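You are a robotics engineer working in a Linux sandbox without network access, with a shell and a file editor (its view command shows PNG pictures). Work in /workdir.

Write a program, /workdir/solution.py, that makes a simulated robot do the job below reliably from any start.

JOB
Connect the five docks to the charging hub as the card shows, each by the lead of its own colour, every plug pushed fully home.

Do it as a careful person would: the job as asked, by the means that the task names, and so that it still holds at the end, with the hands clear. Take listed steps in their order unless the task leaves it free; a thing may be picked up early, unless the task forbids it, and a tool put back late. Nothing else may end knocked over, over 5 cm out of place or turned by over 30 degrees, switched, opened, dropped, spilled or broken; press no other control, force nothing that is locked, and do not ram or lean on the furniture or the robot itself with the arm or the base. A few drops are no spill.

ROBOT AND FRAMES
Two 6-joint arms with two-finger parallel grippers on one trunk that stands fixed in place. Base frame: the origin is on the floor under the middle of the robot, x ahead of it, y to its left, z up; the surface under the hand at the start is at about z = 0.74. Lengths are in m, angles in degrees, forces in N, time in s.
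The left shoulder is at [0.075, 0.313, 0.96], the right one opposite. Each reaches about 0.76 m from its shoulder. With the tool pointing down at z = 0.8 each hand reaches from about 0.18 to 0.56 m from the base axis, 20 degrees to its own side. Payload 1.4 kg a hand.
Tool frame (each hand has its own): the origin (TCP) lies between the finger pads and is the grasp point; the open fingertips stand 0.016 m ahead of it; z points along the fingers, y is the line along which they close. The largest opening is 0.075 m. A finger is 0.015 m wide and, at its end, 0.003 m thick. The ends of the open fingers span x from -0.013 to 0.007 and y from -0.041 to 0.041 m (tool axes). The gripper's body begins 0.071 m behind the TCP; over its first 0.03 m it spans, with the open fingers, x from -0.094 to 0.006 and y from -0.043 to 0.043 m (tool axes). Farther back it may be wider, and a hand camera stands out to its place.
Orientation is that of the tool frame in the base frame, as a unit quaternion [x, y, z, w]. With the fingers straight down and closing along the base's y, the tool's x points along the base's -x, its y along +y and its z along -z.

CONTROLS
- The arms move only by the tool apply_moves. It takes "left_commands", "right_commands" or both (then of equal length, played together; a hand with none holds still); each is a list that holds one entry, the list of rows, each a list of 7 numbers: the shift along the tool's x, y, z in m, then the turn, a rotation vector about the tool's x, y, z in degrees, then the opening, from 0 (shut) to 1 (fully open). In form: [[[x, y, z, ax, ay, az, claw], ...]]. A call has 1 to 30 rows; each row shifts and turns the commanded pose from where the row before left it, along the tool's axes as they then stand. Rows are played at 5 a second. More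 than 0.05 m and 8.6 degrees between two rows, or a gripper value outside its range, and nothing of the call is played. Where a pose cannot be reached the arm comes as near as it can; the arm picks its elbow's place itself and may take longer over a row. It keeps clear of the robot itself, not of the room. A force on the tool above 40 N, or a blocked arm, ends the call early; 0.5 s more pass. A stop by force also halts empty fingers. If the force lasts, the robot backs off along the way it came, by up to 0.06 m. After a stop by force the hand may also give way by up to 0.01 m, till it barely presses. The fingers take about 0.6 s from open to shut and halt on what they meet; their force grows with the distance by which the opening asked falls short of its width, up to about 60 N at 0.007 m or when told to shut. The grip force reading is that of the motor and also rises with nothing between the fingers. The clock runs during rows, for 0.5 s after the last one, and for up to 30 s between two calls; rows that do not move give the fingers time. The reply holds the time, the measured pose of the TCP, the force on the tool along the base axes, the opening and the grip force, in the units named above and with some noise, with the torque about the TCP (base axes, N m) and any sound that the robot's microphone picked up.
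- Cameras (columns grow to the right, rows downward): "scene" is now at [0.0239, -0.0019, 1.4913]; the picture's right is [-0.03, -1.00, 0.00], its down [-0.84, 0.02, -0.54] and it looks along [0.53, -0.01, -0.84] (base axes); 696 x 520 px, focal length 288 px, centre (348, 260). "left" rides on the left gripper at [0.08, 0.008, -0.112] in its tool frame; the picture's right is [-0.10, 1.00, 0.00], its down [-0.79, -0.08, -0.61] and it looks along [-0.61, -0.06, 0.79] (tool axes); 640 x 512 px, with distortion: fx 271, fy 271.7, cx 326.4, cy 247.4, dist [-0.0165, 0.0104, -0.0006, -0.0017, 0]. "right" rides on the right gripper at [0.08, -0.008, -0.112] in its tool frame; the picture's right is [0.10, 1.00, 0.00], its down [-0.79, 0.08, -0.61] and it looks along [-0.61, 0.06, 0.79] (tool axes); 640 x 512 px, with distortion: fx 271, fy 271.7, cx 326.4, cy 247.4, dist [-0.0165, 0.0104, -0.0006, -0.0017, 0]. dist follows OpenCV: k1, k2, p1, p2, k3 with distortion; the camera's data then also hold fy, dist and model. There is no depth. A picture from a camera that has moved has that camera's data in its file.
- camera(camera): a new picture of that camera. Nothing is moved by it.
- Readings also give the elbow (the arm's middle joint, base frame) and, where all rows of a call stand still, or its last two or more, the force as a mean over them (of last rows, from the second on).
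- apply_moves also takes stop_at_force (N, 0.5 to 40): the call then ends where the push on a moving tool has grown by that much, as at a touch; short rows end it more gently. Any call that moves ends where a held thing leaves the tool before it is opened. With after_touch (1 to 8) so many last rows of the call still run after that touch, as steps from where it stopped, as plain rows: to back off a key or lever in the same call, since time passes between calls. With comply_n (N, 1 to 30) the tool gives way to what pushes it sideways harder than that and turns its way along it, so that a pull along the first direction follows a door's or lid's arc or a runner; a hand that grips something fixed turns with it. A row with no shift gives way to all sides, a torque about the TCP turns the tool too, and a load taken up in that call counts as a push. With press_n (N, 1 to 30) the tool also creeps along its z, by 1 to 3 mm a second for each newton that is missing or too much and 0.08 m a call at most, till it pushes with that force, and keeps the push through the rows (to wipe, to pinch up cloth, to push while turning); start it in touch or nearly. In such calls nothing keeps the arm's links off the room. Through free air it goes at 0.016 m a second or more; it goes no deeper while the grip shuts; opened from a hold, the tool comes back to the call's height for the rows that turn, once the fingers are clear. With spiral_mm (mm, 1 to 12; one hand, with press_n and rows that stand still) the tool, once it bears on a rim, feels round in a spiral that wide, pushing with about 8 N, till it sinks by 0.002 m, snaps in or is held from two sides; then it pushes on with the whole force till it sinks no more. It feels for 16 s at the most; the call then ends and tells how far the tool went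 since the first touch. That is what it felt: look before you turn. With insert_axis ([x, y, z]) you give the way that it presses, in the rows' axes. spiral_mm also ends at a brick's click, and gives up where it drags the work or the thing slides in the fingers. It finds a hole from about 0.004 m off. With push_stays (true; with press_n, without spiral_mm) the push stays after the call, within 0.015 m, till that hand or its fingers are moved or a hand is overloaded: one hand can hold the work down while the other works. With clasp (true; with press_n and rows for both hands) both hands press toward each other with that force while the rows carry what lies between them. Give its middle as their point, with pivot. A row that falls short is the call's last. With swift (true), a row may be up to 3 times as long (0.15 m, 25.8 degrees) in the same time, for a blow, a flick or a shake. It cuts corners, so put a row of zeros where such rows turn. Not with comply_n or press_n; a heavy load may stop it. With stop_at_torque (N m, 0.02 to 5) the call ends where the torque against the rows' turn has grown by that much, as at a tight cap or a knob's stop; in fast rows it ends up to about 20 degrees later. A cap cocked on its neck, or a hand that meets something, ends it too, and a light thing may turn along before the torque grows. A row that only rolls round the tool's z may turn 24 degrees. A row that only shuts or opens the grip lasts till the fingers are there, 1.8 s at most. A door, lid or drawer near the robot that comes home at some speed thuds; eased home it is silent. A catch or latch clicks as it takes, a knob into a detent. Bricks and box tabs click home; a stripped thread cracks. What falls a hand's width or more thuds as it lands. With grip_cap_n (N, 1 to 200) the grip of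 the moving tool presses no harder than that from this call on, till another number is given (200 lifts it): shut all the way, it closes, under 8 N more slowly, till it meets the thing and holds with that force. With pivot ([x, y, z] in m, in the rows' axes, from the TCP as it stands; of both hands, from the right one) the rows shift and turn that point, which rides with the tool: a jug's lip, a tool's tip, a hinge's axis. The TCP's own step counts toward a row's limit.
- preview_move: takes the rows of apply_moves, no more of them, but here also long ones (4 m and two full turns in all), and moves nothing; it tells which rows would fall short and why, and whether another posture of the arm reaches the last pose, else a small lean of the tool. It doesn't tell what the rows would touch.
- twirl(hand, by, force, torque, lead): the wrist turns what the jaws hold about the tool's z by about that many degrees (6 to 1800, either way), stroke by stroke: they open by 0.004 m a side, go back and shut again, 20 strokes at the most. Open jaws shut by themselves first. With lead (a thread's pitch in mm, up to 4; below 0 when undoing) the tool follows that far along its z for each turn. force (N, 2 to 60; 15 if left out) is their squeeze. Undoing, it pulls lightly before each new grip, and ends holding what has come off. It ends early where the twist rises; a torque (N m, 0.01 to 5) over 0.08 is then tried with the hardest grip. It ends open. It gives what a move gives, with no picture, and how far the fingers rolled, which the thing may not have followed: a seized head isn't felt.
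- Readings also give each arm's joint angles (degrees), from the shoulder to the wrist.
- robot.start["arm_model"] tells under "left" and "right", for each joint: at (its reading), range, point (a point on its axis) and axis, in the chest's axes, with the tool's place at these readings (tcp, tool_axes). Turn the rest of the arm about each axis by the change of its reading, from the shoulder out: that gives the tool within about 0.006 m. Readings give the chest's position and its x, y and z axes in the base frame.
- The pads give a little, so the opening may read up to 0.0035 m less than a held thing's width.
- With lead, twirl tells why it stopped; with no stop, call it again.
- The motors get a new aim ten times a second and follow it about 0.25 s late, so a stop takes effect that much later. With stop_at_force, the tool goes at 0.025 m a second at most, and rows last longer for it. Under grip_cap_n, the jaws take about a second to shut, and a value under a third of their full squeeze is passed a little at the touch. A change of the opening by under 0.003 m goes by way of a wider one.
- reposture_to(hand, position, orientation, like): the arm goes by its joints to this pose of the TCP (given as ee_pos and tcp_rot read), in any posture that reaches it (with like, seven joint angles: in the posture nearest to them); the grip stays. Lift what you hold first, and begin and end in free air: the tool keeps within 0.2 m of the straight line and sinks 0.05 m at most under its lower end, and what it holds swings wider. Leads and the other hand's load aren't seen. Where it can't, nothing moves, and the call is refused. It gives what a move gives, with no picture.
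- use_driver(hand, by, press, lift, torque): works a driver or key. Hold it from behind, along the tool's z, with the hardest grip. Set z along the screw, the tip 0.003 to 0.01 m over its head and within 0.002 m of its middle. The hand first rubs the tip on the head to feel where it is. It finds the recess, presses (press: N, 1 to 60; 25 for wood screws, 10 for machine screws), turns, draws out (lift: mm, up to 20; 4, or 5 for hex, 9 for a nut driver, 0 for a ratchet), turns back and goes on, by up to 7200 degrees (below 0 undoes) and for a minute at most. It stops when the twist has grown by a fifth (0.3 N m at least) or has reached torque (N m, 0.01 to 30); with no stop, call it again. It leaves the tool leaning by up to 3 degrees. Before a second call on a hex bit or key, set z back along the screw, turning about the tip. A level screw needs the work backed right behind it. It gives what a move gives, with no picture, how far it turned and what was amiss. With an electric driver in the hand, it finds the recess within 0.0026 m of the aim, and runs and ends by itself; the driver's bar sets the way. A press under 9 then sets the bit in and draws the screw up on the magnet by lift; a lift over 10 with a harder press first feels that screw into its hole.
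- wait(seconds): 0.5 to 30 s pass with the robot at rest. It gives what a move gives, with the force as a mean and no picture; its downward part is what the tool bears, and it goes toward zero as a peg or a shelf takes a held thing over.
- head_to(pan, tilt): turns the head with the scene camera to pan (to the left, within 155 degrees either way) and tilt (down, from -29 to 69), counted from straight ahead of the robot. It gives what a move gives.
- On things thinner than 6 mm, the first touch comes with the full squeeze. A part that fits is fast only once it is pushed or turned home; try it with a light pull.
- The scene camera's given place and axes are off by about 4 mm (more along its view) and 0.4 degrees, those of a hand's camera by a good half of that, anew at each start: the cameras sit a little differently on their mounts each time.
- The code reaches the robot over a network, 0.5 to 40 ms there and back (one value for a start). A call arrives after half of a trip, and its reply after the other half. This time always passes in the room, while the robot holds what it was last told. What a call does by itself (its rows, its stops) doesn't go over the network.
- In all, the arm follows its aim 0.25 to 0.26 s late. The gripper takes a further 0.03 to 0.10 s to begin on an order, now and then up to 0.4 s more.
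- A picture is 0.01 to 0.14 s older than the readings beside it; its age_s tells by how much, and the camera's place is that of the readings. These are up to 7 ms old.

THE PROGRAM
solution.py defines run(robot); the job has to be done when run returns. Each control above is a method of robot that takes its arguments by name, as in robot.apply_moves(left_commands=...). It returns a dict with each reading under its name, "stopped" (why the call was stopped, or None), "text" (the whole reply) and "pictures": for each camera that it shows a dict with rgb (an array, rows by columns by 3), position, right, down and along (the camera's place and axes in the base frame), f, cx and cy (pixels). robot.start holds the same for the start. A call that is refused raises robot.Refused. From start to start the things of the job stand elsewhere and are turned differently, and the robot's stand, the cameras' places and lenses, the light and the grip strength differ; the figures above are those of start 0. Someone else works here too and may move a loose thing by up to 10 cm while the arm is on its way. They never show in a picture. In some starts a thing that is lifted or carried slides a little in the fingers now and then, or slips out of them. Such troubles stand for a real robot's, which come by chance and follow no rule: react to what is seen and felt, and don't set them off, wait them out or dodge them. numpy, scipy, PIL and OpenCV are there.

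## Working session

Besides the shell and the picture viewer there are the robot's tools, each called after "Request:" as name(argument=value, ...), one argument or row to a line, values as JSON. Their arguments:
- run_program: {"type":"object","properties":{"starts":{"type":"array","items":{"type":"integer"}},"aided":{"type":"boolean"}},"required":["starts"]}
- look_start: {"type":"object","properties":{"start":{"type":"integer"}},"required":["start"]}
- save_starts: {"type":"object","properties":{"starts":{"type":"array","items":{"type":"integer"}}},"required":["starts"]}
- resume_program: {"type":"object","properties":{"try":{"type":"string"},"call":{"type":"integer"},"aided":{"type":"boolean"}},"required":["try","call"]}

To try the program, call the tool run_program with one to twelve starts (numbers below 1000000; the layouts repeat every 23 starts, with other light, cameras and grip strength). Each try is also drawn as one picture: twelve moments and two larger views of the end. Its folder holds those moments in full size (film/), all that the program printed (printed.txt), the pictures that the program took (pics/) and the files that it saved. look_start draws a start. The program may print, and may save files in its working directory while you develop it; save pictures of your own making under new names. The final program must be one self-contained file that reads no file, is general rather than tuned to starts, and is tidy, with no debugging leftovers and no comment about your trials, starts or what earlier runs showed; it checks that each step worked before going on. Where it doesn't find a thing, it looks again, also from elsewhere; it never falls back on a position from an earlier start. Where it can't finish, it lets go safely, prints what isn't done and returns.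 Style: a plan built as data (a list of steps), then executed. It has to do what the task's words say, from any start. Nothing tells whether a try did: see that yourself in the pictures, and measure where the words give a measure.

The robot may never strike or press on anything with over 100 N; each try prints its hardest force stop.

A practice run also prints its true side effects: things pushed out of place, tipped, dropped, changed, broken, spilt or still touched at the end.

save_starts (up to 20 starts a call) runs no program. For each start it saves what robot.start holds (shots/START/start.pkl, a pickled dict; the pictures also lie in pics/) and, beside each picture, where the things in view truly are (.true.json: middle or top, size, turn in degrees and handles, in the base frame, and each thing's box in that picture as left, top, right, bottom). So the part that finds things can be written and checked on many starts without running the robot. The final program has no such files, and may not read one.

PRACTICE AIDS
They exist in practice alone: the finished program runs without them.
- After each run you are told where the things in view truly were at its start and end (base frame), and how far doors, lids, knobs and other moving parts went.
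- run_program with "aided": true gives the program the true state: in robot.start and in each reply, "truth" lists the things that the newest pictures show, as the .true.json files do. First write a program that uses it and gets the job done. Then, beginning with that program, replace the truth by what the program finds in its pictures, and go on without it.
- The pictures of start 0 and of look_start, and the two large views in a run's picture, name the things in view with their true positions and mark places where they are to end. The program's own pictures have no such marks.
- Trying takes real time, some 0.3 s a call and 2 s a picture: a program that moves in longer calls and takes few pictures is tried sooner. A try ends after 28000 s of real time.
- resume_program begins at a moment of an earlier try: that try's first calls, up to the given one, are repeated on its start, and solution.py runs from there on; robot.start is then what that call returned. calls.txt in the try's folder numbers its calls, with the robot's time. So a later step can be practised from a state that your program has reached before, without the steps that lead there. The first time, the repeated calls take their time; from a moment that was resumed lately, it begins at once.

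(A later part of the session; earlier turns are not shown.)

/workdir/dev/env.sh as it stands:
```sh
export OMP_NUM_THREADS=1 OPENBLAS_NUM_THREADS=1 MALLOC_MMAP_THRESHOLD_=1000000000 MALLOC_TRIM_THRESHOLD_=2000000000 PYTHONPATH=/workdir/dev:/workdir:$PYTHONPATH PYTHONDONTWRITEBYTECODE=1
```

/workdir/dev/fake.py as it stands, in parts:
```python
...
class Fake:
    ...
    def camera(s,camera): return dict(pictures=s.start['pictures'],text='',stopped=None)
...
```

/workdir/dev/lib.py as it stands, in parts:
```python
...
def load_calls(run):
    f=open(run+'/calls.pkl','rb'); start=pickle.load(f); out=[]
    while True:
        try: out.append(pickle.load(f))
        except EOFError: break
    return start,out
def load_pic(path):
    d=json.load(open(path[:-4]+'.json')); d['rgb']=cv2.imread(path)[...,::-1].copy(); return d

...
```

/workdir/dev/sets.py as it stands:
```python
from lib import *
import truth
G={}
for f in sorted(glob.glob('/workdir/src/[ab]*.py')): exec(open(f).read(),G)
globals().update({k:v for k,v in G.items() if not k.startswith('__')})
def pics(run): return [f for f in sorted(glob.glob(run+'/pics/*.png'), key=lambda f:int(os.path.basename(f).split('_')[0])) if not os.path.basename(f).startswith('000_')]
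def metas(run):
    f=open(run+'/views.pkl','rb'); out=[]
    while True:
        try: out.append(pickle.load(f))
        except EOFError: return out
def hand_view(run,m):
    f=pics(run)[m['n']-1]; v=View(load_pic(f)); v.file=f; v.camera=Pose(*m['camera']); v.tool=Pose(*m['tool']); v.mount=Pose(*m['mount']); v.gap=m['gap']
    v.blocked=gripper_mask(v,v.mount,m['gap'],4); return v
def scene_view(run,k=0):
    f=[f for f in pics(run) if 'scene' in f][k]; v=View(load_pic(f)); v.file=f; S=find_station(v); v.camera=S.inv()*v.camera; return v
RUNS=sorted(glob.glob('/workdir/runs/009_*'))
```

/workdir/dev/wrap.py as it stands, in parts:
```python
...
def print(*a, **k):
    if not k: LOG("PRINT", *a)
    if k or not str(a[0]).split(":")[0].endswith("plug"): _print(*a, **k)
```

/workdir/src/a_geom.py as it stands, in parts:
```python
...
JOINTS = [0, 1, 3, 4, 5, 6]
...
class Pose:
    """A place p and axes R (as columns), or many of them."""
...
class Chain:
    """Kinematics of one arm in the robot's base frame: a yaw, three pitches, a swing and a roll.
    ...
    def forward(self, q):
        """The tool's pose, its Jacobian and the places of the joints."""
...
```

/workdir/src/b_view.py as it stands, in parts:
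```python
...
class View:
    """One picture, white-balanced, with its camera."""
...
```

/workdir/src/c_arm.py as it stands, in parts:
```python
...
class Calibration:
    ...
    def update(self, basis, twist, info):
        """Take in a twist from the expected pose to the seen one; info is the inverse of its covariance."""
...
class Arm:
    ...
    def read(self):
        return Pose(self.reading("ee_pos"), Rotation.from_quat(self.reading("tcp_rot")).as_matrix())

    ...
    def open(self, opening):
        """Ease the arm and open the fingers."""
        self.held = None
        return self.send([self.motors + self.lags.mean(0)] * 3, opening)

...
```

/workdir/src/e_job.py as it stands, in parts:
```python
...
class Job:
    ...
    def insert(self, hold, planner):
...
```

View /workdir/runs/010_start104/film.png

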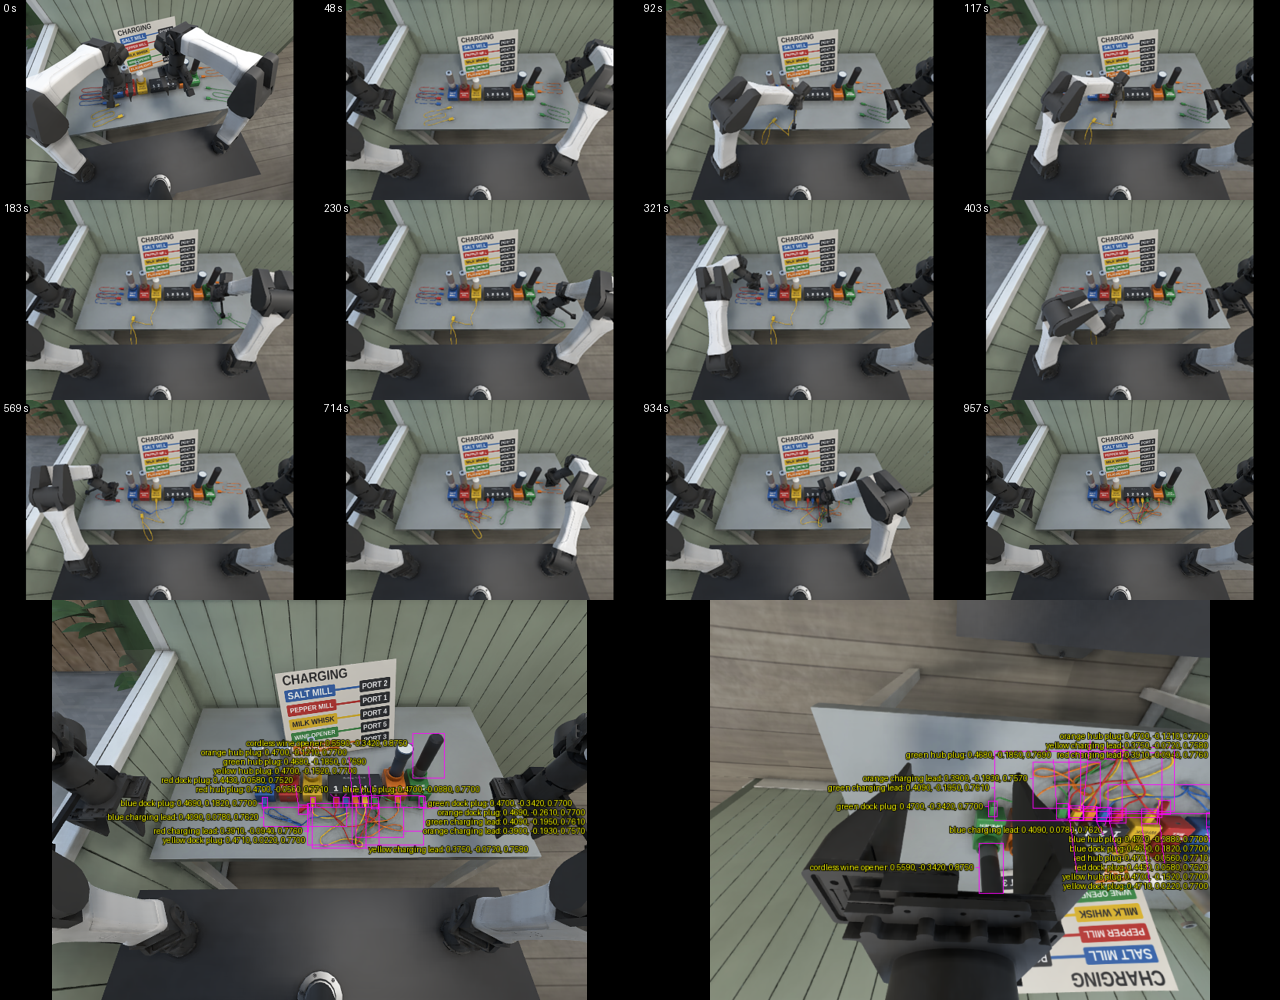

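```bash
cd /workdir; . dev/env.sh; cat > dev/body.py <<'E'
from sets import *
exec(open('/workdir/src/c_arm.py').read(),G)
globals().update({k:v for k,v in G.items() if not k.startswith('__')})
ok=[]
for run in sorted(glob.glob('/workdir/runs/010_*')):
    start,calls=load_calls(run)
    ch={s:Chain(start['arm_model'][s],Pose(start['chest position'],np.array(start['chest axes']).T)) for s in('left','right')}
    for i,(n,kw,r) in enumerate(calls):
        if n!='apply_moves': continue
        side='left' if 'left_commands' in kw else 'right'
        q=np.radians(r[side+'_joint angles'])[JOINTS]
        tool,_,j=ch[side].forward(q)
        row=np.r_[tool([0.085,0,-0.118]),tool([0.04,0,-0.13]),tool([0,0,0])]
        if "robot's body" in r['text']: print(run[-3:],i+1,side[0],np.round(row*1000).astype(int))
        else: ok.append((row,run[-3:],i+1,side[0]))
ok.sort(key=lambda o:o[0][0])
for o in [o for o in ok if o[0][2]<0.95][:40]: print('okx',*o[1:],np.round(o[0]*1000).astype(int))
print(start['arm_model']['left'])
E
python dev/body.py; python - <<'E'
import sys; sys.path.insert(0,'/workdir/dev')
from sets import *
for r in RUNS[:3]:
    f=[f for f in pics(r) if 'scene' in f][0]; print(f); v=View(load_pic(f)); print(v.camera.p)
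E
python dev/truth.py
```

```text
t99 58 r [145  50 881 178  57 912 273  74 817]
t99 61 r [146  52 880 179  59 912 275  76 817]
t99 63 r [147  52 880 180  59 912 276  76 817]
t99 104 r [ 160 -126  877  189 -144  909  268 -201  813]
t99 111 r [172  79 872 213  79 895 283  77 778]
t99 113 r [172  80 872 213  80 895 283  78 778]
t99 135 r [159 131 882 189 118 915 277  71 822]
t99 142 r [182  78 845 216  78 877 314  79 783]
t99 144 r [183  77 843 216  77 876 314  79 782]
t99 166 r [157 130 882 187 117 915 276  73 821]
t99 171 r [156 132 871 187 118 903 275  76 809]
t99 176 r [160 125 871 192 114 903 282  76 809]
t99 201 r [157 128 882 188 115 914 277  72 821]
t99 213 l [179 179 866 204 154 896 275  96 796]
t99 216 l [179 178 866 205 152 894 279 105 790]
t99 218 l [179 180 866 206 153 894 280 108 790]
t99 652 r [155 101 882 187  93 914 282  66 820]
t99 655 r [143  71 874 177  70 906 275  66 812]
t99 660 r [181  24 852 213  35 884 305  68 789]
t99 662 r [180  25 852 212  36 884 304  68 789]
t99 684 r [148  97 882 180  90 914 275  62 820]
t99 689 r [170  66 878 211  67 901 281  67 784]
t99 691 r [170  66 878 211  67 900 281  68 784]
t99 713 r [166 121 878 196 107 911 283  60 817]
t99 742 r [163 126 879 193 112 912 280  65 819]
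t99 747 r [143  64 871 177  65 903 273  67 807]
t99 770 r [161 111 880 193 100 913 284  62 819]
okx t99 751 r [143  62 902 177  64 934 273  65 838]
okx t99 750 r [143  63 871 177  65 903 274  66 807]
okx t99 109 r [168  89 881 209  84 904 278  74 787]
okx t99 694 r [169  65 910 210  66 932 280  65 815]
okx t99 687 r [170  70 883 211  69 905 280  66 789]
okx t99 693 r [170  66 878 211  67 900 281  68 784]
okx t99 116 r [171  79 904 212  80 927 282  76 810]
okx t99 115 r [172  80 872 212  80 895 283  78 779]
okx t99 211 l [179 180 866 204 154 896 275  95 796]
okx t99 665 r [180  22 884 212  34 915 303  65 820]
okx t99 220 l [180 180 867 206 153 895 280 108 790]
okx t99 664 r [180  25 852 212  36 884 304  68 789]
okx t99 658 r [180  24 852 212  35 884 304  67 789]
okx t99 221 l [181 179 901 207 153 929 282 107 824]
okx t99 626 r [182  41 886 221  53 909 288  74 792]
okx t99 628 r [183  45 852 223  56 874 291  74 758]
okx t99 147 r [184  76 876 217  77 909 316  78 815]
okx t99 146 r [184  77 844 218  77 876 316  79 782]
okx t99 778 r [184  12 852 219  34 875 279  69 758]
okx t99 777 r [185  12 852 219  33 874 279  69 757]
okx t99 629 r [185  47 851 224  58 874 292  76 757]
okx t99 140 r [186  82 849 219  81 881 317  77 787]
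okx t99 630 r [188  47 852 227  58 874 295  77 758]
okx t99 624 r [188 -11 849 214  11 881 287  73 785]
okx t99 138 r [188 100 848 221  94 881 317  74 787]
okx t99 775 r [190   4 881 224  27 903 280  67 786]
okx t99 107 r [194 136 885 227 113 908 285  69 793]
okx t99 79 r [201 105 884 241  99 907 312  86 792]
okx t99 773 r [206  56 883 247  62 905 316  71 788]
okx 104 51 l [208 251 794 228 235 833 321 165 763]
okx t99 206 r [208  59 881 248  68 903 315  82 786]
okx t99 745 r [208  61 884 249  65 906 318  70 789]
okx 104 49 l [208 250 828 228 234 867 322 165 797]
okx t99 81 r [208  94 852 248  88 874 318  75 758]
okx t99 82 r [209  95 852 249  89 874 319  77 758]
okx 104 55 l [210 251 826 230 235 865 323 165 795]
okx 104 52 l [215 248 797 233 233 837 329 162 772]
okx 104 53 l [216 247 797 234 231 838 330 160 774]
okx t99 716 r [218  59 885 258  63 907 328  67 790]
okx 104 54 l [218 246 833 236 231 873 333 159 812]
{'at': [-36.7, 5.88, 0.0, 99.06, 75.19, 90.29, -36.15], 'range': [[-148.0, 173.0], [-88.0, 118.0], [0.0, 0.0], [2.0, 175.0], [-88.0, 88.0], [2.0, 178.0], [-118.0, 118.0]], 'point': [[0.06, 0.3, -0.0409], [0.076, 0.3119, 0.0], [0.076, 0.3119, 0.0], [0.0977, 0.3281, 0.2626], [0.2999, 0.4788, 0.2574], [0.3314, 0.5024, 0.1833], [0.2996, 0.4788, 0.1481]], 'axis': [[0.0, 0.0, -1.0], [-0.5977, 0.8017, 0.0], [0.0, 0.0, 0.0], [-0.5977, 0.8017, 0.0], [-0.5977, 0.8017, 0.0], [0.8017, 0.5977, -0.0023], [0.0049, -0.0026, 1.0]], 'slides': [False, False, False, False, False, False, False], 'tcp': [0.255, 0.4788, 0.0173], 'tool_axes': [[-0.9999, -0.0096, 0.0048], [-0.0096, 1.0, 0.0027], [-0.0049, 0.0026, -1.0]]}
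/workdir/runs/009_start46/pics/005_scene.png
[ 0.0235 -0.      1.4908]
/workdir/runs/009_start47/pics/004_scene.png
[0.0237 0.     1.4909]
/workdir/runs/009_start48/pics/004_scene.png
[ 0.0244 -0.0001  1.4897]
 0 o0.48,-0.02 |y -14, 29 a -92 r27  -6, 29 r35|b   5, 39 a -86 r46  14, 40 r55|r  21, 33 a -78 r61  29, 34 r69|g -13,-31 a 115 r27  -6,-27 r35|o   6,-32 a 101 r46  14,-30 r54
 1 o0.48,-0.07 |y -16, 30 a -92 r26  -8, 30 r34|b -12, 30 a -95 r30  -3, 30 r38|r  14, 40 a -76 r54  22, 42 r63|g  -8,-35 a  93 r34   0,-35 r42|o  15,-27 a  55 r55  22,-32 r63
 2 o0.53,-0.12 |y -15, 40 a -84 r31  -6, 41 r39|b  -2, 37 a -92 r44   6, 37 r52|r  17, 28 a -94 r65     -     |g -14,-30 a 110 r33  -6,-27 r40|o   5,-38 a 113 r54  13,-35 r61
 3 o0.48,-0.07 |y -17, 39 a -88 r23  -9, 39 r32|b  -3, 41 a-105 r38   5, 39 r46|r     -       19, 35 r60|g -15,-31 a  67 r27  -7,-34 r35|o   7,-32 a  61 r48  14,-36 r56
 4 o0.48,-0.07 |y -11, 33 a -81 r30  -3, 34 r38|b -15, 27 a -68 r28  -7, 30 r34|r  21, 37 a -81 r62  30, 38 r70|g -12,-32 a 100 r30  -4,-31 r38|o   7,-34 a  84 r48  15,-34 r57
 5 o0.48,-0.07 |y -16, 24 a-102 r28  -8, 22 r36|b  -3, 44 a-104 r38   5, 42 r46|r     -          -     |g  -9,-32 a 121 r32  -2,-28 r39|o   7,-35 a  80 r49  15,-38 r57
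 6 o0.48,-0.07 |y -15, 35 a -79 r25  -7, 36 r33|b  -4, 42 a -87 r37   4, 42 r45|r  11, 42 a -78 r52  20, 44 r60|g -13,-23 a  62 r28  -5,-27 r35|o  -3,-32 a  70 r38   5,-35 r46
 7 o0.48,-0.07 |y -17, 29 a -75 r25  -9, 31 r33|b  -4, 42 a -59 r37   4, 46 r45|r   8, 39 a -98 r49  16, 38 r57|g -14,-25 a 114 r27  -6,-22 r35|o  -2,-33 a  95 r40   7,-32 r48
 8 o0.48,-0.07 |y -10, 38 a -90 r31  -1, 39 r39|b -15, 28 a -78 r28  -7, 30 r35|r  17, 40 a -82 r57     -     |g -13,-26 a  72 r28  -5,-29 r36|o  19,-19 a  74 r60  27,-21 r68
 9 o0.48,-0.12 |y -16, 36 a-102 r25  -8, 34 r34|b  -3, 39 a -92 r38   5, 38 r46|r  13, 41 a -72 r54  21, 44 r62|g -15,-21 a  52 r26  -8,-26 r33|o   9,-33 a  84 r51  17,-33 r59
10 o0.48,-0.07 |y -12, 37 a -80 r28  -4, 38 r36|b -12, 28 a -84 r30  -3, 29 r38|r  16, 43 a -98 r57  25, 42 r65|g  -9,-37 a 124 r34  -2,-33 r40|o   4,-34 a 113 r46  12,-31 r53
11 o0.48,-0.12 |y -15, 31 a -92 r28  -7, 31 r36|b -11, 35 a -88 r31  -3, 36 r39|r  11, 39 a -89 r52  20, 39 r60|g -14,-22 a 126 r27  -7,-17 r34|o   3,-36 a  93 r47  12,-36 r55
12 o0.48,-0.12 |y -14, 30 a -76 r30  -5, 32 r37|b  -3, 40 a -96 r38   6, 39 r47|r   2, 40 a -96 r43  10, 39 r51|g -11,-28 a  70 r31  -3,-31 r39|o   7,-31 a  86 r49  16,-32 r57
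13 o0.48,-0.07 |y -15, 41 a-107 r26  -7, 38 r34|b -11, 27 a -79 r31  -3, 29 r39|r  13, 37 a-112 r53     -     |g -14,-26 a  79 r27  -6,-28 r35|o   3,-31 a  86 r44  11,-31 r52
14 o0.48,-0.07 |y -14, 33 a -65 r27  -7, 36 r34|b -16, 27 a -84 r27  -8, 28 r35|r  16, 37 a -92 r57  25, 36 r65|g -16,-27 a  81 r25  -7,-28 r33|o     -          -     
15 o0.48,-0.02 |y -17, 30 a-101 r24  -8, 29 r33|b  -4, 41 a -94 r37   4, 41 r46|r  16, 38 a-100 r56  24, 37 r64|g -12,-22 a  55 r29  -5,-27 r35|o  12,-33 a 101 r53     -     
16 o0.48,-0.07 |y -15, 26 a-105 r28  -7, 24 r36|b  -4, 43 a -95 r36   4, 42 r45|r  12, 41 a -81 r52  20, 42 r61|g -15,-25 a  65 r26  -7,-29 r34|o   5,-31 a  87 r46  13,-31 r54
17 o0.48,-0.12 |y -17, 40 a-101 r24  -8, 38 r33|b -16, 29 a -96 r29  -7, 29 r36|r  11, 38 a-120 r52     -     |g  -7,-36 a  87 r37   1,-36 r45|o   3,-30 a  77 r45  11,-32 r53
18 o0.48,-0.17 |y -11, 27 a-121 r37  -4, 22 r45|b  -3, 40 a -98 r38   5, 39 r46|r  13, 40 a -89 r55  22, 40 r63|g  -8,-28 a  79 r35   0,-30 r44|o   7,-36 a 105 r52  15,-34 r59
19 o0.48,-0.07 |y  -9, 41 a-107 r31  -1, 39 r39|b  -4, 45 a-104 r37   4, 43 r45|r  14, 42 a-113 r55  22, 39 r62|g -11,-27 a  57 r29  -4,-32 r37|o   6,-34 a  75 r48  15,-36 r56
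20 o0.48,+0.03 |y -15, 31 a -93 r26  -6, 31 r34|b  -5, 42 a -87 r38   4, 42 r46|r   9, 42 a -94 r51  17, 42 r59|g -16,-28 a  62 r26  -8,-31 r32|o  16,-21 a 108 r59  25,-18 r67
21 o0.48,-0.07 |y  -9, 39 a-118 r32  -1, 35 r39|b  -3, 44 a -94 r38   5, 43 r46|r  11, 45 a-103 r52  19, 43 r60|g -14,-26 a 112 r27  -6,-23 r35|o   9,-31 a  98 r50  17,-30 r58
22 o0.48,+0.03 |y -16, 27 a-103 r24  -8, 25 r32|b  -5, 41 a -99 r38   3, 40 r46|r  21, 28 a -83 r61     -     |g -14,-21 a 104 r30  -6,-19 r38|o  -2,-31 a  84 r39   6,-32 r47
```

```bash
cd /workdir; for s in 104 102 92 99; do echo == $s; grep -E "hold |took|held|push|ease|PRINT|heard" runs/010_start$s/log.txt | grep -v "stops so far" | awk '/push/{p=$0; n++; next} /ease/{print "      n=" n, p, "|", $0; n=0; next} {print}' | cut -c1-150 | sed -e 's/  */ /g' | grep -vE "drag|missed the cable|landed" | head -75; done | cut -c1-140 | head -190
```

```text
== 104
[21] hold yellow dock insert left cost 0.1 [-0.0572 0.3323 0.0184] tilt 30 heading -76 []
[23] took gap 13.0 [ 0.6191 -0.5807 0.2101]
[25] held fit 0.77 [ 3.1823 -0.3125 -0.9778] [-0.1153 -1.3917 -0.6173] front 4.7 rear z -3.4
[28] held fit 0.81 [ 3.1326 -0.0721 -1.7627] [-0.089 -0.6718 -0.0475] front 1.7 rear z -1.4
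 n=7 [41] push 21 [15.8804 -0.5966 -2.5356] heard: snap | [43] ease [13.7826 -2.8317 -2.6146] heard: snap 
[50] hold yellow hub insert left cost 0.4 [-0.1518 0.2882 0.0178] tilt 40 heading -37 []
[57] PRINT yellow hub plug: the right arm does not reach [-0.14 0.29 0.26]
[57] PRINT yellow hub plug: the right arm does not reach [-0.14 0.29 0.26]
[57] PRINT yellow hub plug: the right arm does not reach [-0.14 0.29 0.26]
[57] PRINT yellow hub plug: the right arm does not reach [-0.14 0.29 0.26]
[57] PRINT yellow hub plug: the right arm does not reach [-0.14 0.29 0.26]
[61] hold green dock insert right cost 0.1 [-0.034 -0.3199 0.0184] tilt 30 heading 71 []
[64] took gap 12.8 [2.429 0.9035 0.68 ]
[66] held fit 0.74 [ 2.8877 0.3714 -0.4712] [-0.096 -0.4127 0.1447] front 5.9 rear z -3.3
[69] held fit 0.71 [ 0.3276 0.158 -0.1439] [ 0.0417 -0.2079 0.4124] front 5.6 rear z -3.1
 n=4 [77] push 12 [13.651 -0.0406 -1.088 ] heard: snap | [79] ease [13.464 -0.5414 -0.7824] heard: snap 
[86] hold green hub insert right cost 0.2 [-0.1162 -0.2861 0.0184] tilt 30 heading 54 []
[89] took gap 17.3 [-6.4897 2.0215 2.0205]
[91] held fit 0.33 [8.4406 0.747 2.1284] [-0.4243 -4.537 0.5207] front -3.1 rear z -2.7
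[91] PRINT green hub plug: it is not seen in the fingers
[98] hold green hub insert right cost 1.4 [-0.1162 -0.2746 0.0187] tilt 20 heading 59 []
[101] took gap 16.9 [-4.942 1.5988 1.5217]
[103] held fit 0.46 [10.4978 0.665 1.9863] [-0.2738 -8.2896 0.5115] front -4.5 rear z -2.2
[103] PRINT green hub plug: it sits badly in the fingers
[110] hold green hub insert right cost 0.9 [-0.1175 -0.2617 0.0178] tilt 40 heading 63 []
[113] took gap 16.7 [-0.4369 0.3135 4.739 ]
[115] held fit 0.69 [4.0581 0.3287 0.4953] [-0.0921 0.4894 -0.0179] front 2.9 rear z -0.3
[118] held fit 0.66 [-0.7172 -0.0045 0.3193] [ 0.0478 -1.4543 -0.0419] front 4.0 rear z -0.4
 n=7 [133] push 21 [ 7.9739 -0.2386 0.5969] | [135] ease [7.7752 0.8495 0.4232] 
[138] held fit 0.67 [-0.5865 -0.0489 0.1562] [-0.0604 0.0739 0.0235] front 4.5 rear z -0.5
 n=6 [148] push 18 [ 7.9092 -0.0024 0.109 ] heard: snap | [150] ease [7.4939 0.7961 0.1002] heard: snap 
[159] hold blue dock insert left cost 0.3 [0.0593 0.4007 0.0181] tilt 35 heading -95 []
[162] took gap 12.9 [13.4324 -2.5665 11.8405]
[164] held fit 0.77 [ 0.9811 -0.4145 2.0941] [0.0498 1.2826 0.2578] front 7.0 rear z 4.2
[164] PRINT blue dock plug: it sits badly in the fingers
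[171] hold blue dock insert left cost 1.3 [0.0665 0.4005 0.0184] tilt 30 heading -92 []
[174] took gap 12.7 [ 2.7252 -2.2456 5.1545]
[176] held fit 0.76 [ 1.7488 -0.2466 -0.2944] [-0.2331 -0.0968 -0.5526] front 7.4 rear z 0.8
[179] held fit 0.72 [ 2.1147 -0.0686 -1.4818] [-0.0733 0.3998 0.0106] front 5.2 rear z 2.2
[179] PRINT blue dock plug: it sits badly in the fingers
[186] hold blue dock shift left cost 3.1 [-0.0942 0.3079 0.0184] tilt 30 heading -55 [array([-0.0838, 0.1825, 0.033 ])]
[188] took gap 11.3 [ 1.3466 -0.0473 0.1806]
[196] hold blue dock insert left cost 0.1 [-0.0575 0.2056 0.0184] tilt 30 heading -74 []
[199] took gap 12.6 [ 3.5568 -4.3732 2.8363]
[201] held fit 0.54 [ 4.1317 -0.0341 -0.7203] [-0.0905 0.0855 -0.101 ] front 8.1 rear z -1.5
[204] held fit 0.71 [-0.9633 0.0443 0.4923] [0.2151 0.6252 0.0272] front 9.0 rear z -2.1
 n=4 [212] push 12 [11.1031 1.7139 1.1329] heard: snap | [214] ease [ 7.7461 -0.8067 -0.0842] heard: snap 
[221] hold blue hub insert left cost 0.1 [-0.0515 0.3687 0.0185] tilt 25 heading -41 []
[223] took gap 16.8 [ 3.275 -1.4843 1.8513]
[225] held fit 0.69 [ 1.6937 -0.0111 -0.6219] [-0.0391 0.6991 -0.3703] front 8.8 rear z -2.1
[228] held fit 0.79 [ 2.1846 -0.2318 -0.8135] [ 0.0706 -5.1674 -0.2817] front 7.3 rear z -0.3
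 n=1 [235] push 3 [ 5.5268 -6.3939 10.3235] | [237] ease [ 5.0769 -1.5259 2.0442] 
[240] held fit 0.78 [ 0.1637 -0.0563 -0.0823] [ 0.0186 -0.6443 -0.1631] front 7.2 rear z -0.1
 n=1 [247] push 3 [ 5.7693 -6.1443 9.1594] | [249] ease [ 5.531 -4.1484 3.2007] 
[252] held fit 0.80 [-0.5922 0.1437 0.3434] [-0.1741 1.2183 0.0812] front 7.6 rear z -0.6
 n=7 [266] push 21 [ 3.7156 -3.4421 4.2967] | [269] ease [4.7508 0.1339 1.3039] 
[272] held fit 0.79 [-0.321 0.0201 -0.1727] [-0.0362 2.6653 0.0529] front 7.6 rear z -1.0
 n=7 [286] push 21 [12.0498 -0.8561 -2.1279] heard: snap | [288] ease [ 9.9557 -2.8308 -1.6078] heard: snap 
[290] PRINT blue hub plug: the left arm does not reach [-0.14 0.03 0.17]
[295] hold red dock insert left cost 0.8 [0.1028 0.4045 0.0184] tilt 30 heading -87 []
[298] took gap 12.7 [3.3139 2.7645 3.5636]
[300] held fit 0.76 [ 4.1341 -0.4344 -1.9183] [-0.5226 -2.8147 -0.7261] front 0.9 rear z 2.4
[300] PRINT red dock plug: it sits badly in the fingers
[310] hold red dock insert left cost 1.7 [0.105 0.4035 0.0184] tilt 30 heading -91 []
[313] took gap 12.9 [6.5674 1.5241 3.6467]
[315] held fit 0.63 [ 3.361 -0.5205 -0.9555] [ 0.1067 -3.1643 -1.3301] front 2.5 rear z 1.0
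[319] held fit 0.84 [ 0.1255 -0.0467 -0.2847] [-0.1556 0.8598 -0.1131] front 2.3 rear z 1.0
 n=7 [333] push 21 [ 9.885 -1.1441 -0.5848] heard: snap | [335] ease [ 8.7564 -3.078 -0.0706] heard: snap 
[342] hold red hub insert left cost 0.1 [-0.0492 0.3579 0.0189] tilt 25 heading 37 []
[345] took gap 16.8 [1.1277 0.4104 0.7201]
[347] held fit 0.80 [-0.1938 0.0227 0.5581] [ 0.1598 1.4297 -0.488 ] front 8.3 rear z -5.2
[350] held fit 0.83 [ 3.3585 -0.2132 -1.3434] [ 0.2547 -5.9394 0.0583] front 5.4 rear z -2.5
 n=5 [358] push 15 [17.4181 2.7249 1.3978] heard: snap | [360] ease [10.9733 -2.0111 0.6743] heard: snap 
[380] took gap 0.0 [ 1.2279 -1.0476 1.2722]
[389] took gap 0.0 [ 1.1036 -0.1194 1.4533]
== 102
[21] hold yellow dock insert left cost 0.7 [-0.0426 0.3969 0.019 ] tilt 30 heading -80 []
[23] took gap 13.0 [2.9382 0.4802 3.5472]
[25] held fit 0.68 [ 5.9516 -0.3879 1.1044] [ 0.0683 -1.1762 -0.2386] front 1.2 rear z -2.4
[28] held fit 0.72 [ 2.6184 -0.0413 -1.4804] [-0.0078 -1.5689 0.1166] front -1.1 rear z -0.4
[28] PRINT yellow dock plug: it sits badly in the fingers
[35] hold yellow dock insert left cost 0.1 [-0.0975 0.1476 0.0185] tilt 30 heading -44 []
[37] took gap 12.9 [-1.0823 0.5724 0.1777]
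[39] held fit 0.76 [ 4.2747 -0.2606 -0.2633] [0.1181 0.2724 0.0816] front 1.5 rear z -4.9
[42] held fit 0.90 [ 0.2338 -0.1514 -0.2969] [-0.0642 -0.0726 -0.1884] front 1.3 rear z -4.6
[50] !! apply_moves None ['heard: snap']
 n=4 [50] push 12 [16.4415 0.6151 0.4179] heard: snap | [52] ease [11.8253 -1.4685 -0.1904] heard: snap 
[63] hold yellow hub insert left cost 2.7 [-0.1938 0.3651 0.0187] tilt 25 heading -92 []
[65] took gap 17.3 [1.7308 1.0788 0.3046]
[67] held fit 0.37 [ 6.5168 -0.2009 1.7369] [ 0.0405 -1.476 -0.5876] front -0.6 rear z -5.9
[70] held fit 0.38 [-0.9417 -0.015 0.9268] [ 0.1525 -0.8531 -0.8585] front 0.3 rear z -6.5
 n=7 [83] push 21 [-2.9729 -0.6017 3.2218] | [85] ease [-1.8864 -0.084 1.7941] 
[88] held fit 0.39 [-1.578 -0.1359 1.072 ] [ 0.1045 2.7305 -1.029 ] front 1.9 rear z -8.4
 n=7 [101] push 21 [-5.5075 -0.31 -2.8399] | [104] ease [-5.0175 -1.0726 -2.9625] 
[107] held fit 0.47 [ 3.327 -0.1791 -1.7828] [ 0.3495 -1.0201 -1.5213] front -1.4 rear z -6.3
[107] PRINT yellow hub plug: it sits badly in the fingers
[115] hold yellow hub insert right cost 0.1 [-0.0925 -0.0198 0.0185] tilt 25 heading -52 []
[118] took gap 16.9 [0.6349 0.2737 0.8721]
[120] held fit 0.75 [ 2.8573 0.0602 -1.1778] [-0.1406 -1.0246 0.0115] front 4.4 rear z -2.9
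[123] held fit 0.81 [-1.1101 0.0672 0.928 ] [-0.1977 -1.4536 0.0543] front 5.6 rear z -3.5
 n=4 [131] push 12 [14.4965 -1.276 1.4573] heard: snap | [133] ease [10.216 0.3011 0.1907] heard: snap 
[141] hold blue dock insert left cost 1.5 [-0.0311 0.3164 0.018 ] tilt 40 heading -90 []
[143] took gap 12.5 [2.3602 0.2303 0.6511]
[145] held fit 0.54 [ 2.6844 -0.2036 -1.1036] [-0.3166 0.8183 -0.852 ] front 3.9 rear z -3.5
[148] held fit 0.00 [0. 0. 0.] [ 0. 0. -0.] front 3.9 rear z -3.5
[148] PRINT blue dock plug: it is not seen in the fingers
[155] hold blue dock insert left cost 0.1 [-0.0861 0.3031 0.0184] tilt 30 heading -39 []
[157] took gap 12.6 [ 0.2454 -1.373 0.2269]
[159] held fit 0.76 [ 2.5499 -0.3847 -0.9554] [-0.0428 -2.6919 -0.5014] front 5.9 rear z -2.6
[162] held fit 0.73 [ 0.3402 0.0778 -0.5477] [-0.167 1.2532 -0.243 ] front 5.4 rear z -2.4
 n=6 [176] push 18 [ 9.431 -0.5424 -1.4737] heard: snap | [178] ease [ 9.1332 -0.7475 -0.9616] heard: snap 
[185] hold blue hub insert left cost 0.3 [-0.1078 0.2489 0.0194] tilt 25 heading -68 []
[188] took gap 17.4 [ 0.2355 -1.321 0.7983]
[190] PRINT blue hub plug: it slipped from the fingers
[196] hold blue hub insert left cost 0.9 [-0.1073 0.2302 0.0191] tilt 25 heading -55 []
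[198] took gap 17.0 [ 1.514 -1.1968 0.2497]
[200] held fit 0.53 [ 4.8271 -0.3807 1.4024] [ 0.4876 2.5201 -0.3726] front 3.9 rear z -7.1
[203] held fit 0.63 [ 4.8939 -0.2268 -2.2593] [ 0.2633 -3.4647 -1.2988] front -0.7 rear z -3.7
 n=4 [210] push 12 [14.5864 1.8509 0.3958] heard: snap | [212] ease [ 9.6456 -0.0226 0.4524] heard: snap 
[220] hold green dock shift right cost 3.2 [-0.0234 -0.3208 0.018 ] tilt 10 heading -56 [array([-0.07 , -0.1414, 0.019 ])]
[222] took gap 12.9 [ 1.6961 -3.3167 2.3989]
[230] hold green dock insert right cost 0.2 [-0.065 -0.166 0.0184] tilt 30 heading 101 []
[232] took gap 13.0 [3.1938 0.8281 0.4607]
[234] held fit 0.86 [ 4.4811 0.4527 -2.2084] [ 0.483 -1.7776 0.8596] front 2.9 rear z -0.5
[237] held fit 0.72 [ 0.4406 0.0842 -0.2476] [ 0.1579 -0.5306 0.2057] front 2.6 rear z -0.1
 n=5 [248] push 15 [13.7313 1.6967 -1.4266] heard: snap | [250] ease [13.9258 1.0087 -0.7112] heard: snap 
[257] hold green hub shift right cost 3.3 [-0.1119 -0.3831 0.0181] tilt 10 heading -41 [array([-0.13 , -0.1664, 0.0191])]
[259] took gap 16.9 [1.4987 0.7676 0.9746]
[267] hold green hub insert right cost 0.1 [-0.136 -0.1821 0.0185] tilt 25 heading 90 []
[269] took gap 17.1 [0.9158 0.5073 0.3823]
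[271] held fit 0.79 [ 3.1746 0.1937 -0.015 ] [-0.1351 -0.9066 -0.2566] front 4.4 rear z -3.1
[274] held fit 0.67 [-0.8712 0.1492 1.0398] [-0.174 -2.566 -0.2704] front 5.4 rear z -3.6
 n=4 [282] push 12 [14.2244 -0.923 2.0778] heard: snap | [284] ease [10.4216 0.5137 0.5041] heard: snap 
[297] took gap 1.4 [-2.48 1.8824 -0.9685]
[306] hold orange dock insert right cost 0.1 [ 0.0863 -0.3381 0.0184] tilt 30 heading 49 []
[308] took gap 12.7 [ 0.4761 -1.5384 1.8728]
[310] held fit 0.81 [ 2.239 0.3752 -1.4285] [ 0.4047 -0.2805 1.2677] front 4.0 rear z -1.1
[313] held fit 0.74 [ 2.9238 0.1856 -1.5291] [-0.2736 -1.2995 -0.1274] front 1.3 rear z 0.8
 n=5 [324] push 15 [10.0443 0.8123 -1.0299] heard: snap | [326] ease [ 9.4579 2.6636 -0.8206] heard: snap 
[333] hold orange hub insert right cost 0.1 [-0.0035 -0.3883 0.0192] tilt 25 heading 36 []
[335] took gap 16.7 [1.0623 0.3374 0.8563]
[337] held fit 0.80 [ 3.0885 0.1502 -1.5894] [-0.0802 0.8564 0.2368] front 4.9 rear z -3.1
[340] held fit 0.76 [ 0.0278 -0.0053 0.4504] [-0.0943 -3.2558 -0.2022] front 5.2 rear z -2.8
 n=4 [347] push 12 [14.0296 -1.4575 2.1071] heard: snap | [349] ease [9.9546 0.5867 0.8504] heard: snap 
[364] took gap 0.0 [4.3515 6.6406 4.4322]
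[377] took gap 0.0 [5.4007 2.8882 5.5557]
[415] PRINT red dock plug: no grip on it was found
[439] took gap 0.0 [ 0.8325 -0.6061 2.7692]
[456] PRINT red hub plug: no grip on it was found
[465] took gap 0.0 [-0.5295 2.5439 0.593 ]
[474] took gap 0.0 [ 1.8945 -0.0157 4.0392]
== 92
[21] hold yellow dock insert left cost 0.1 [-0.058 0.2991 0.0186] tilt 30 heading -92 []
[23] took gap 13.1 [-0.8345 1.3331 -0.3217]
[25] held fit 0.81 [-2.298 -0.1317 1.4656] [-0.0113 0.987 -0.4311] front 7.9 rear z -7.1
[28] held fit 0.76 [ 3.5228 -0.5267 -1.4219] [ 0.0196 -1.4997 -0.4209] front 4.5 rear z -5.3
[36] !! apply_moves None ['heard: snap']
 n=4 [36] push 12 [14.2656 2.3273 2.1827] heard: snap | [38] ease [10.637 -0.4648 0.5334] heard: snap 
[45] hold yellow hub insert left cost 2.5 [-0.1736 0.3094 0.0184] tilt 20 heading -104 []
[47] took gap 16.8 [ 4.1375 -0.7673 2.2635]
[49] held fit 0.66 [ 7.7476 -0.3237 0.3875] [-0.1562 -2.9742 -0.3354] front -0.8 rear z -2.1
[52] held fit 0.73 [-0.0817 -0.1455 0.6798] [-0.0571 -3.1787 -0.1394] front -0.5 rear z -1.7
[60] !! apply_moves None ['heard: snap']
 n=4 [60] push 12 [15.8019 3.3657 1.2935] heard: snap | [62] ease [10.6763 -1.7076 2.0672] heard: snap 
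[71] hold green dock insert right cost 1.9 [-0.0577 -0.2836 0.0185] tilt 30 heading 95 []
[73] took gap 13.0 [ 1.8641 -3.4619 0.323 ]
[75] held fit 0.85 [ 1.836 0.1299 -1.3791] [-0.0322 -2.1283 -0.3723] front 1.8 rear z -2.6
[78] held fit 0.55 [-0.577 0.1331 0.2382] [0.0356 0.2831 0.4778] front 2.3 rear z -2.9
 n=5 [88] push 15 [13.3418 -0.1225 -1.0153] heard: snap | [90] ease [13.2315 1.6754 -0.21 ] heard: snap 
[97] hold green hub shift right cost 3.6 [-0.1385 -0.2784 0.0184] tilt 20 heading 68 [array([-0.1131, -0.1311, 0.0211])]
[99] took gap 11.1 [-1.3492 -0.0958 -0.407 ]
[107] hold green hub insert right cost 0.1 [-0.0864 -0.1427 0.0185] tilt 25 heading 63 []
[109] took gap 16.9 [1.1622 1.1661 0.1313]
[111] held fit 0.83 [ 3.6531 0.1029 -1.3624] [-0.013 -2.0147 -0.1817] front 5.1 rear z -2.9
[114] held fit 0.77 [-0.8919 0.1055 0.3294] [-0.1403 2.5075 -0.2877] front 5.8 rear z -3.8
 n=4 [122] push 12 [14.6906 -0.8742 0.1436] heard: snap | [124] ease [10.448 0.8955 -0.6494] heard: snap 
[145] PRINT orange dock plug: no grip on it was found
[155] took gap 0.0 [ 1.9353 -2.643 2.5108]
[163] took gap 0.0 [-0.6279 -1.3435 2.2903]
[174] took gap 0.0 [ 0.4571 -2.7205 3.6786]
[190] PRINT orange dock plug: no grip on it was found
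[198] took gap 0.4 [ 2.1533 -2.6588 3.3873]
[203] hold orange hub insert right cost 0.9 [ 0.0557 -0.3271 0.0184] tilt 30 heading 90 []
[205] took gap 16.7 [ 2.48 -2.1274 1.664 ]
[207] held fit 0.93 [ 1.7523 0.1319 -0.7252] [-0.1031 -1.8579 0.0518] front 3.3 rear z -2.1
[211] held fit 0.86 [ 0.4929 0.0356 -0.1583] [-0.1396 0.3919 0.0194] front 2.8 rear z -2.0
 n=5 [220] push 15 [15.9986 -1.0391 1.0843] heard: snap | [222] ease [10.6419 1.6183 -0.1757] heard: snap 
[242] took gap 0.2 [4.7839 0.0245 6.3222]
[258] PRINT red dock plug: no grip on it was found
```

```bash
cd /workdir; . dev/env.sh; python - <<'E'
from lib import *
for run in sorted(glob.glob('/workdir/runs/010_*')):
    start,calls=load_calls(run); s=[]
    for i,(n,kw,r) in enumerate(calls):
        for l in r['text'].split('\n'):
            if l.startswith('heard'): s.append(f'{i+1}:{l[7:]}')
    print(run[-3:],' '.join(s)); print('   ',[l.split()[0]+l.split()[2]+l.split()[3] for l in open(run+'/log.txt') if 'SEATED' in l])
E
grep -h "stopped in\|!! apply" runs/010_*/log.txt | sed -e 's/\[[0-9]*\]//' | cut -c1-110 | sort | uniq -c | sort -rn | head -20
```

```text
102 50:snap 131:snap 175:snap 210:snap 247:snap 282:snap 323:snap 347:snap
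    ['[57]yellowdock', '[138]yellowhub', '[183]bluedock', '[217]bluehub', '[255]greendock', '[289]greenhub', '[331]orangedock', '[354]orangehub']
104 40:snap 76:snap 147:snap 212:snap 285:snap 332:snap 358:snap 428:snap 453:snap 480:snap 485:pop
    ['[48]yellowdock', '[84]greendock', '[155]greenhub', '[219]bluedock', '[340]reddock', '[365]redhub', '[436]orangedock', '[461]orangehub', '[487]yellowhub']
t92 36:snap 60:snap 87:snap 122:snap 220:snap 427:snap 453:snap 482:snap
    ['[43]yellowdock', '[67]yellowhub', '[95]greendock', '[129]greenhub', '[227]orangehub', '[435]bluedock', '[460]bluehub', '[489]orangedock']
t99 37:snap 255:snap 282:snap 464:snap 493:snap 600:snap 816:snap 843:snap 868:pop
    ['[44]yellowdock', '[263]greendock', '[289]greenhub', '[472]bluedock', '[608]redhub', '[824]orangedock', '[851]orangehub']
    234     !! apply_moves None ['stops so far: 1']
    215     !! apply_moves None ['stops so far: 12, the hardest at 40 N']
    200     !! apply_moves None ['stops so far: 2']
    131     !! apply_moves None ['stops so far: 20']
    121     !! apply_moves None ['stops so far: 3']
    100     !! apply_moves None ['stops so far: 7']
     76     !! apply_moves None ['stops so far: 19']
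     68     !! apply_moves None ['stops so far: 13']
     66     !! apply_moves None ['stops so far: 23']
     54     !! apply_moves None ['stops so far: 10, the hardest at 40 N']
     51     !! apply_moves None ['stops so far: 4']
     41     !! apply_moves None ['stops so far: 8, the hardest at 40 N']
     33     !! apply_moves None ['stops so far: 10']
     27     !! apply_moves None ['stops so far: 16']
     24     !! apply_moves None ['stops so far: 5']
     22     !! apply_moves stopped in row 3 (left hand): the arm was blocked; the commanded pose is now the measured o
     21     !! apply_moves None ['stops so far: 39']
     20     !! apply_moves stopped in row 7 (left hand): the arm was blocked; the commanded pose is now the measured o
     20     !! apply_moves None ['stops so far: 17']
     18     !! apply_moves None ['stops so far: 21']
```

```bash
cd /workdir; . dev/env.sh; sed -n '478,490p' runs/010_start104/calls.txt | cut -c1-150; grep -E "^\[(4[678][0-9])\]" runs/010_start104/log.txt | grep -v "stops so far" | cut -c1-170; python dev/show.py 0.75 3 - 104:461 466 470 474 487 500;  grep -E "^\[(8[5-7][0-9])\]" runs/010_start99/log.txt | grep -v "stops so far" | cut -c1-170
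```

```text
478 938.1 s apply_moves
479 939.2 s apply_moves
480 940.4 s apply_moves
481 941.7 s apply_moves
482 943.0 s apply_moves
483 944.2 s apply_moves
484 945.7 s apply_moves
485 948.9 s apply_moves
486 949.8 s apply_moves
487 949.8 s camera
488 954.1 s apply_moves
489 956.9 s apply_moves
490 956.9 s camera
[461] fix right 189 [ 1.2  1.2 -0.6] [-0.3  -0.16  0.07] chi 2.5
[461] SEATED orange hub yh61(-112,206,z6,a25)
[463] fix right 79 [ 1.8 -0.5 -0.8] [-0.5  -0.02  0.03] chi 3.6
[463] hover insert yh69(-115,205,z8,a24)
[463] hold yellow hub insert right cost 2.3 [-0.1268  0.1993  0.0195] tilt 35 heading 24 []
[465] took gap 17.0 [1.1452 1.8372 3.2355]
[467] fix right 76 [ 0.7  0.4 -1.5] [-0.49  0.08  0.24] chi 3.5
[467] held fit 0.57 [5.3012 0.1589 0.2678] [-0.0576 -1.9306 -0.0647] front 3.9 rear z -1.9
[470] fix right 108 [-0.1  2.4 -0.1] [-0.08 -0.03  0.25] chi 3.6
[470] held fit 0.66 [-1.1509  0.062   0.3902] [-0.0033 -1.445  -0.2249] front 5.2 rear z -2.0
[472] fix right 96 [-0.   1.5 -0.1] [-0.17 -0.33  0.12] chi 2.2
[472] front [ 2.9288 -0.6008  2.7762]
[473] front [ 3.6315 -1.4966  1.8914]
[474] front [ 0.8626 -1.1076  1.2034]
[477]    push 3 [ 0.9579  1.0425 -0.1096] 
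[478]    push 6 [4.0167 0.1354 1.2766] 
[479]    push 9 [ 7.2017 -0.0638  1.2323] 
[480]    push 12 [11.6568 -0.2776  1.5724] heard: snap 
[482]    ease [ 8.4776 -0.1679  0.1493] heard: snap 
[487] fix right 184 [ 0.5  1.  -0.2] [-0.26 -0.12  0.03] chi 1.2
[487] SEATED yellow hub 
[851] fix right 190 [-0.4  0.5 -0.2] [-0.16  0.01  0.09] chi 0.5
[851] SEATED orange hub 
[854] fix left 52 [0.1 0.3 0.3] [-0.02 -0.11  0.  ] chi 0.2
[854] seen rd86(144,369,z5,a20)
[856] fix left 135 [-1.  -0.9  0.1] [ 0.22 -0.18 -0.3 ] chi 2.1
[856] hover drag rd86(144,369,z5,a20)
[858] fix left 125 [-0.4  0.8 -0.2] [0.11 0.07 0.1 ] chi 0.6
[858] hover drag rd86(144,369,z5,a20)
[860] fix left 135 [-1.3 -1.  -0.2] [ 0.38 -0.09 -0.27] chi 3.0
[860] hover drag rd86(144,369,z5,a20)
[862] fix left 133 [-0.5  0.8 -0. ] [0.07 0.01 0.13] chi 0.6
[862] hover drag rd86(144,369,z5,a20)
[862] hold red dock drag left cost 6.1 [-0.0679  0.1763  0.0164] tilt 30 heading -3 [array([-0.0899,  0.3795,  0.0364]), array([-0.1559,  0.4303,  0.0204])]
[863]    again [-9.5571 -2.622  -2.1498]
[865] took gap 0.0 [10.2648 -2.8726  6.5861]
[865] PRINT red dock plug: the fingers missed the cable
[869] fix left 49 [ 0.3 -0.3  0.4] [-0.16 -0.12  0.11] chi 0.5
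[869] seen rd54(78,380,z6,a23)
[869] travel left [0.155 0.402 0.051] 24 room -7
[871] fix left 15 [-0.3 -1.   1. ] [-0.19  0.09  0.05] chi 1.5
[871] hover drag rd54(78,380,z6,a23)
[873] fix left 49 [ 0.2 -1.4  1.8] [-0.26 -0.18 -0.01] chi 3.3
[873] hover drag rd90(80,387,z4,a16)
[875] fix left 39 [ 1.  -1.4  1.7] [-0.3  -0.25 -0.08] chi 4.3
[875] hover insert rd84(77,386,z4,a15)
[877] fix left 28 [0.1 1.2 1.7] [-0.2   0.02 -0.12] chi 2.7
[877] hover insert rd88(79,384,z4,a16)
[879] fix left 48 [ 0.3 -1.2  1.7] [-0.24 -0.16 -0.13] chi 3.1
[879] hover insert rd90(78,386,z4,a15)
[879] hold red dock insert left cost 2.1 [0.0656 0.3847 0.0181] tilt 35 heading 5 []
```

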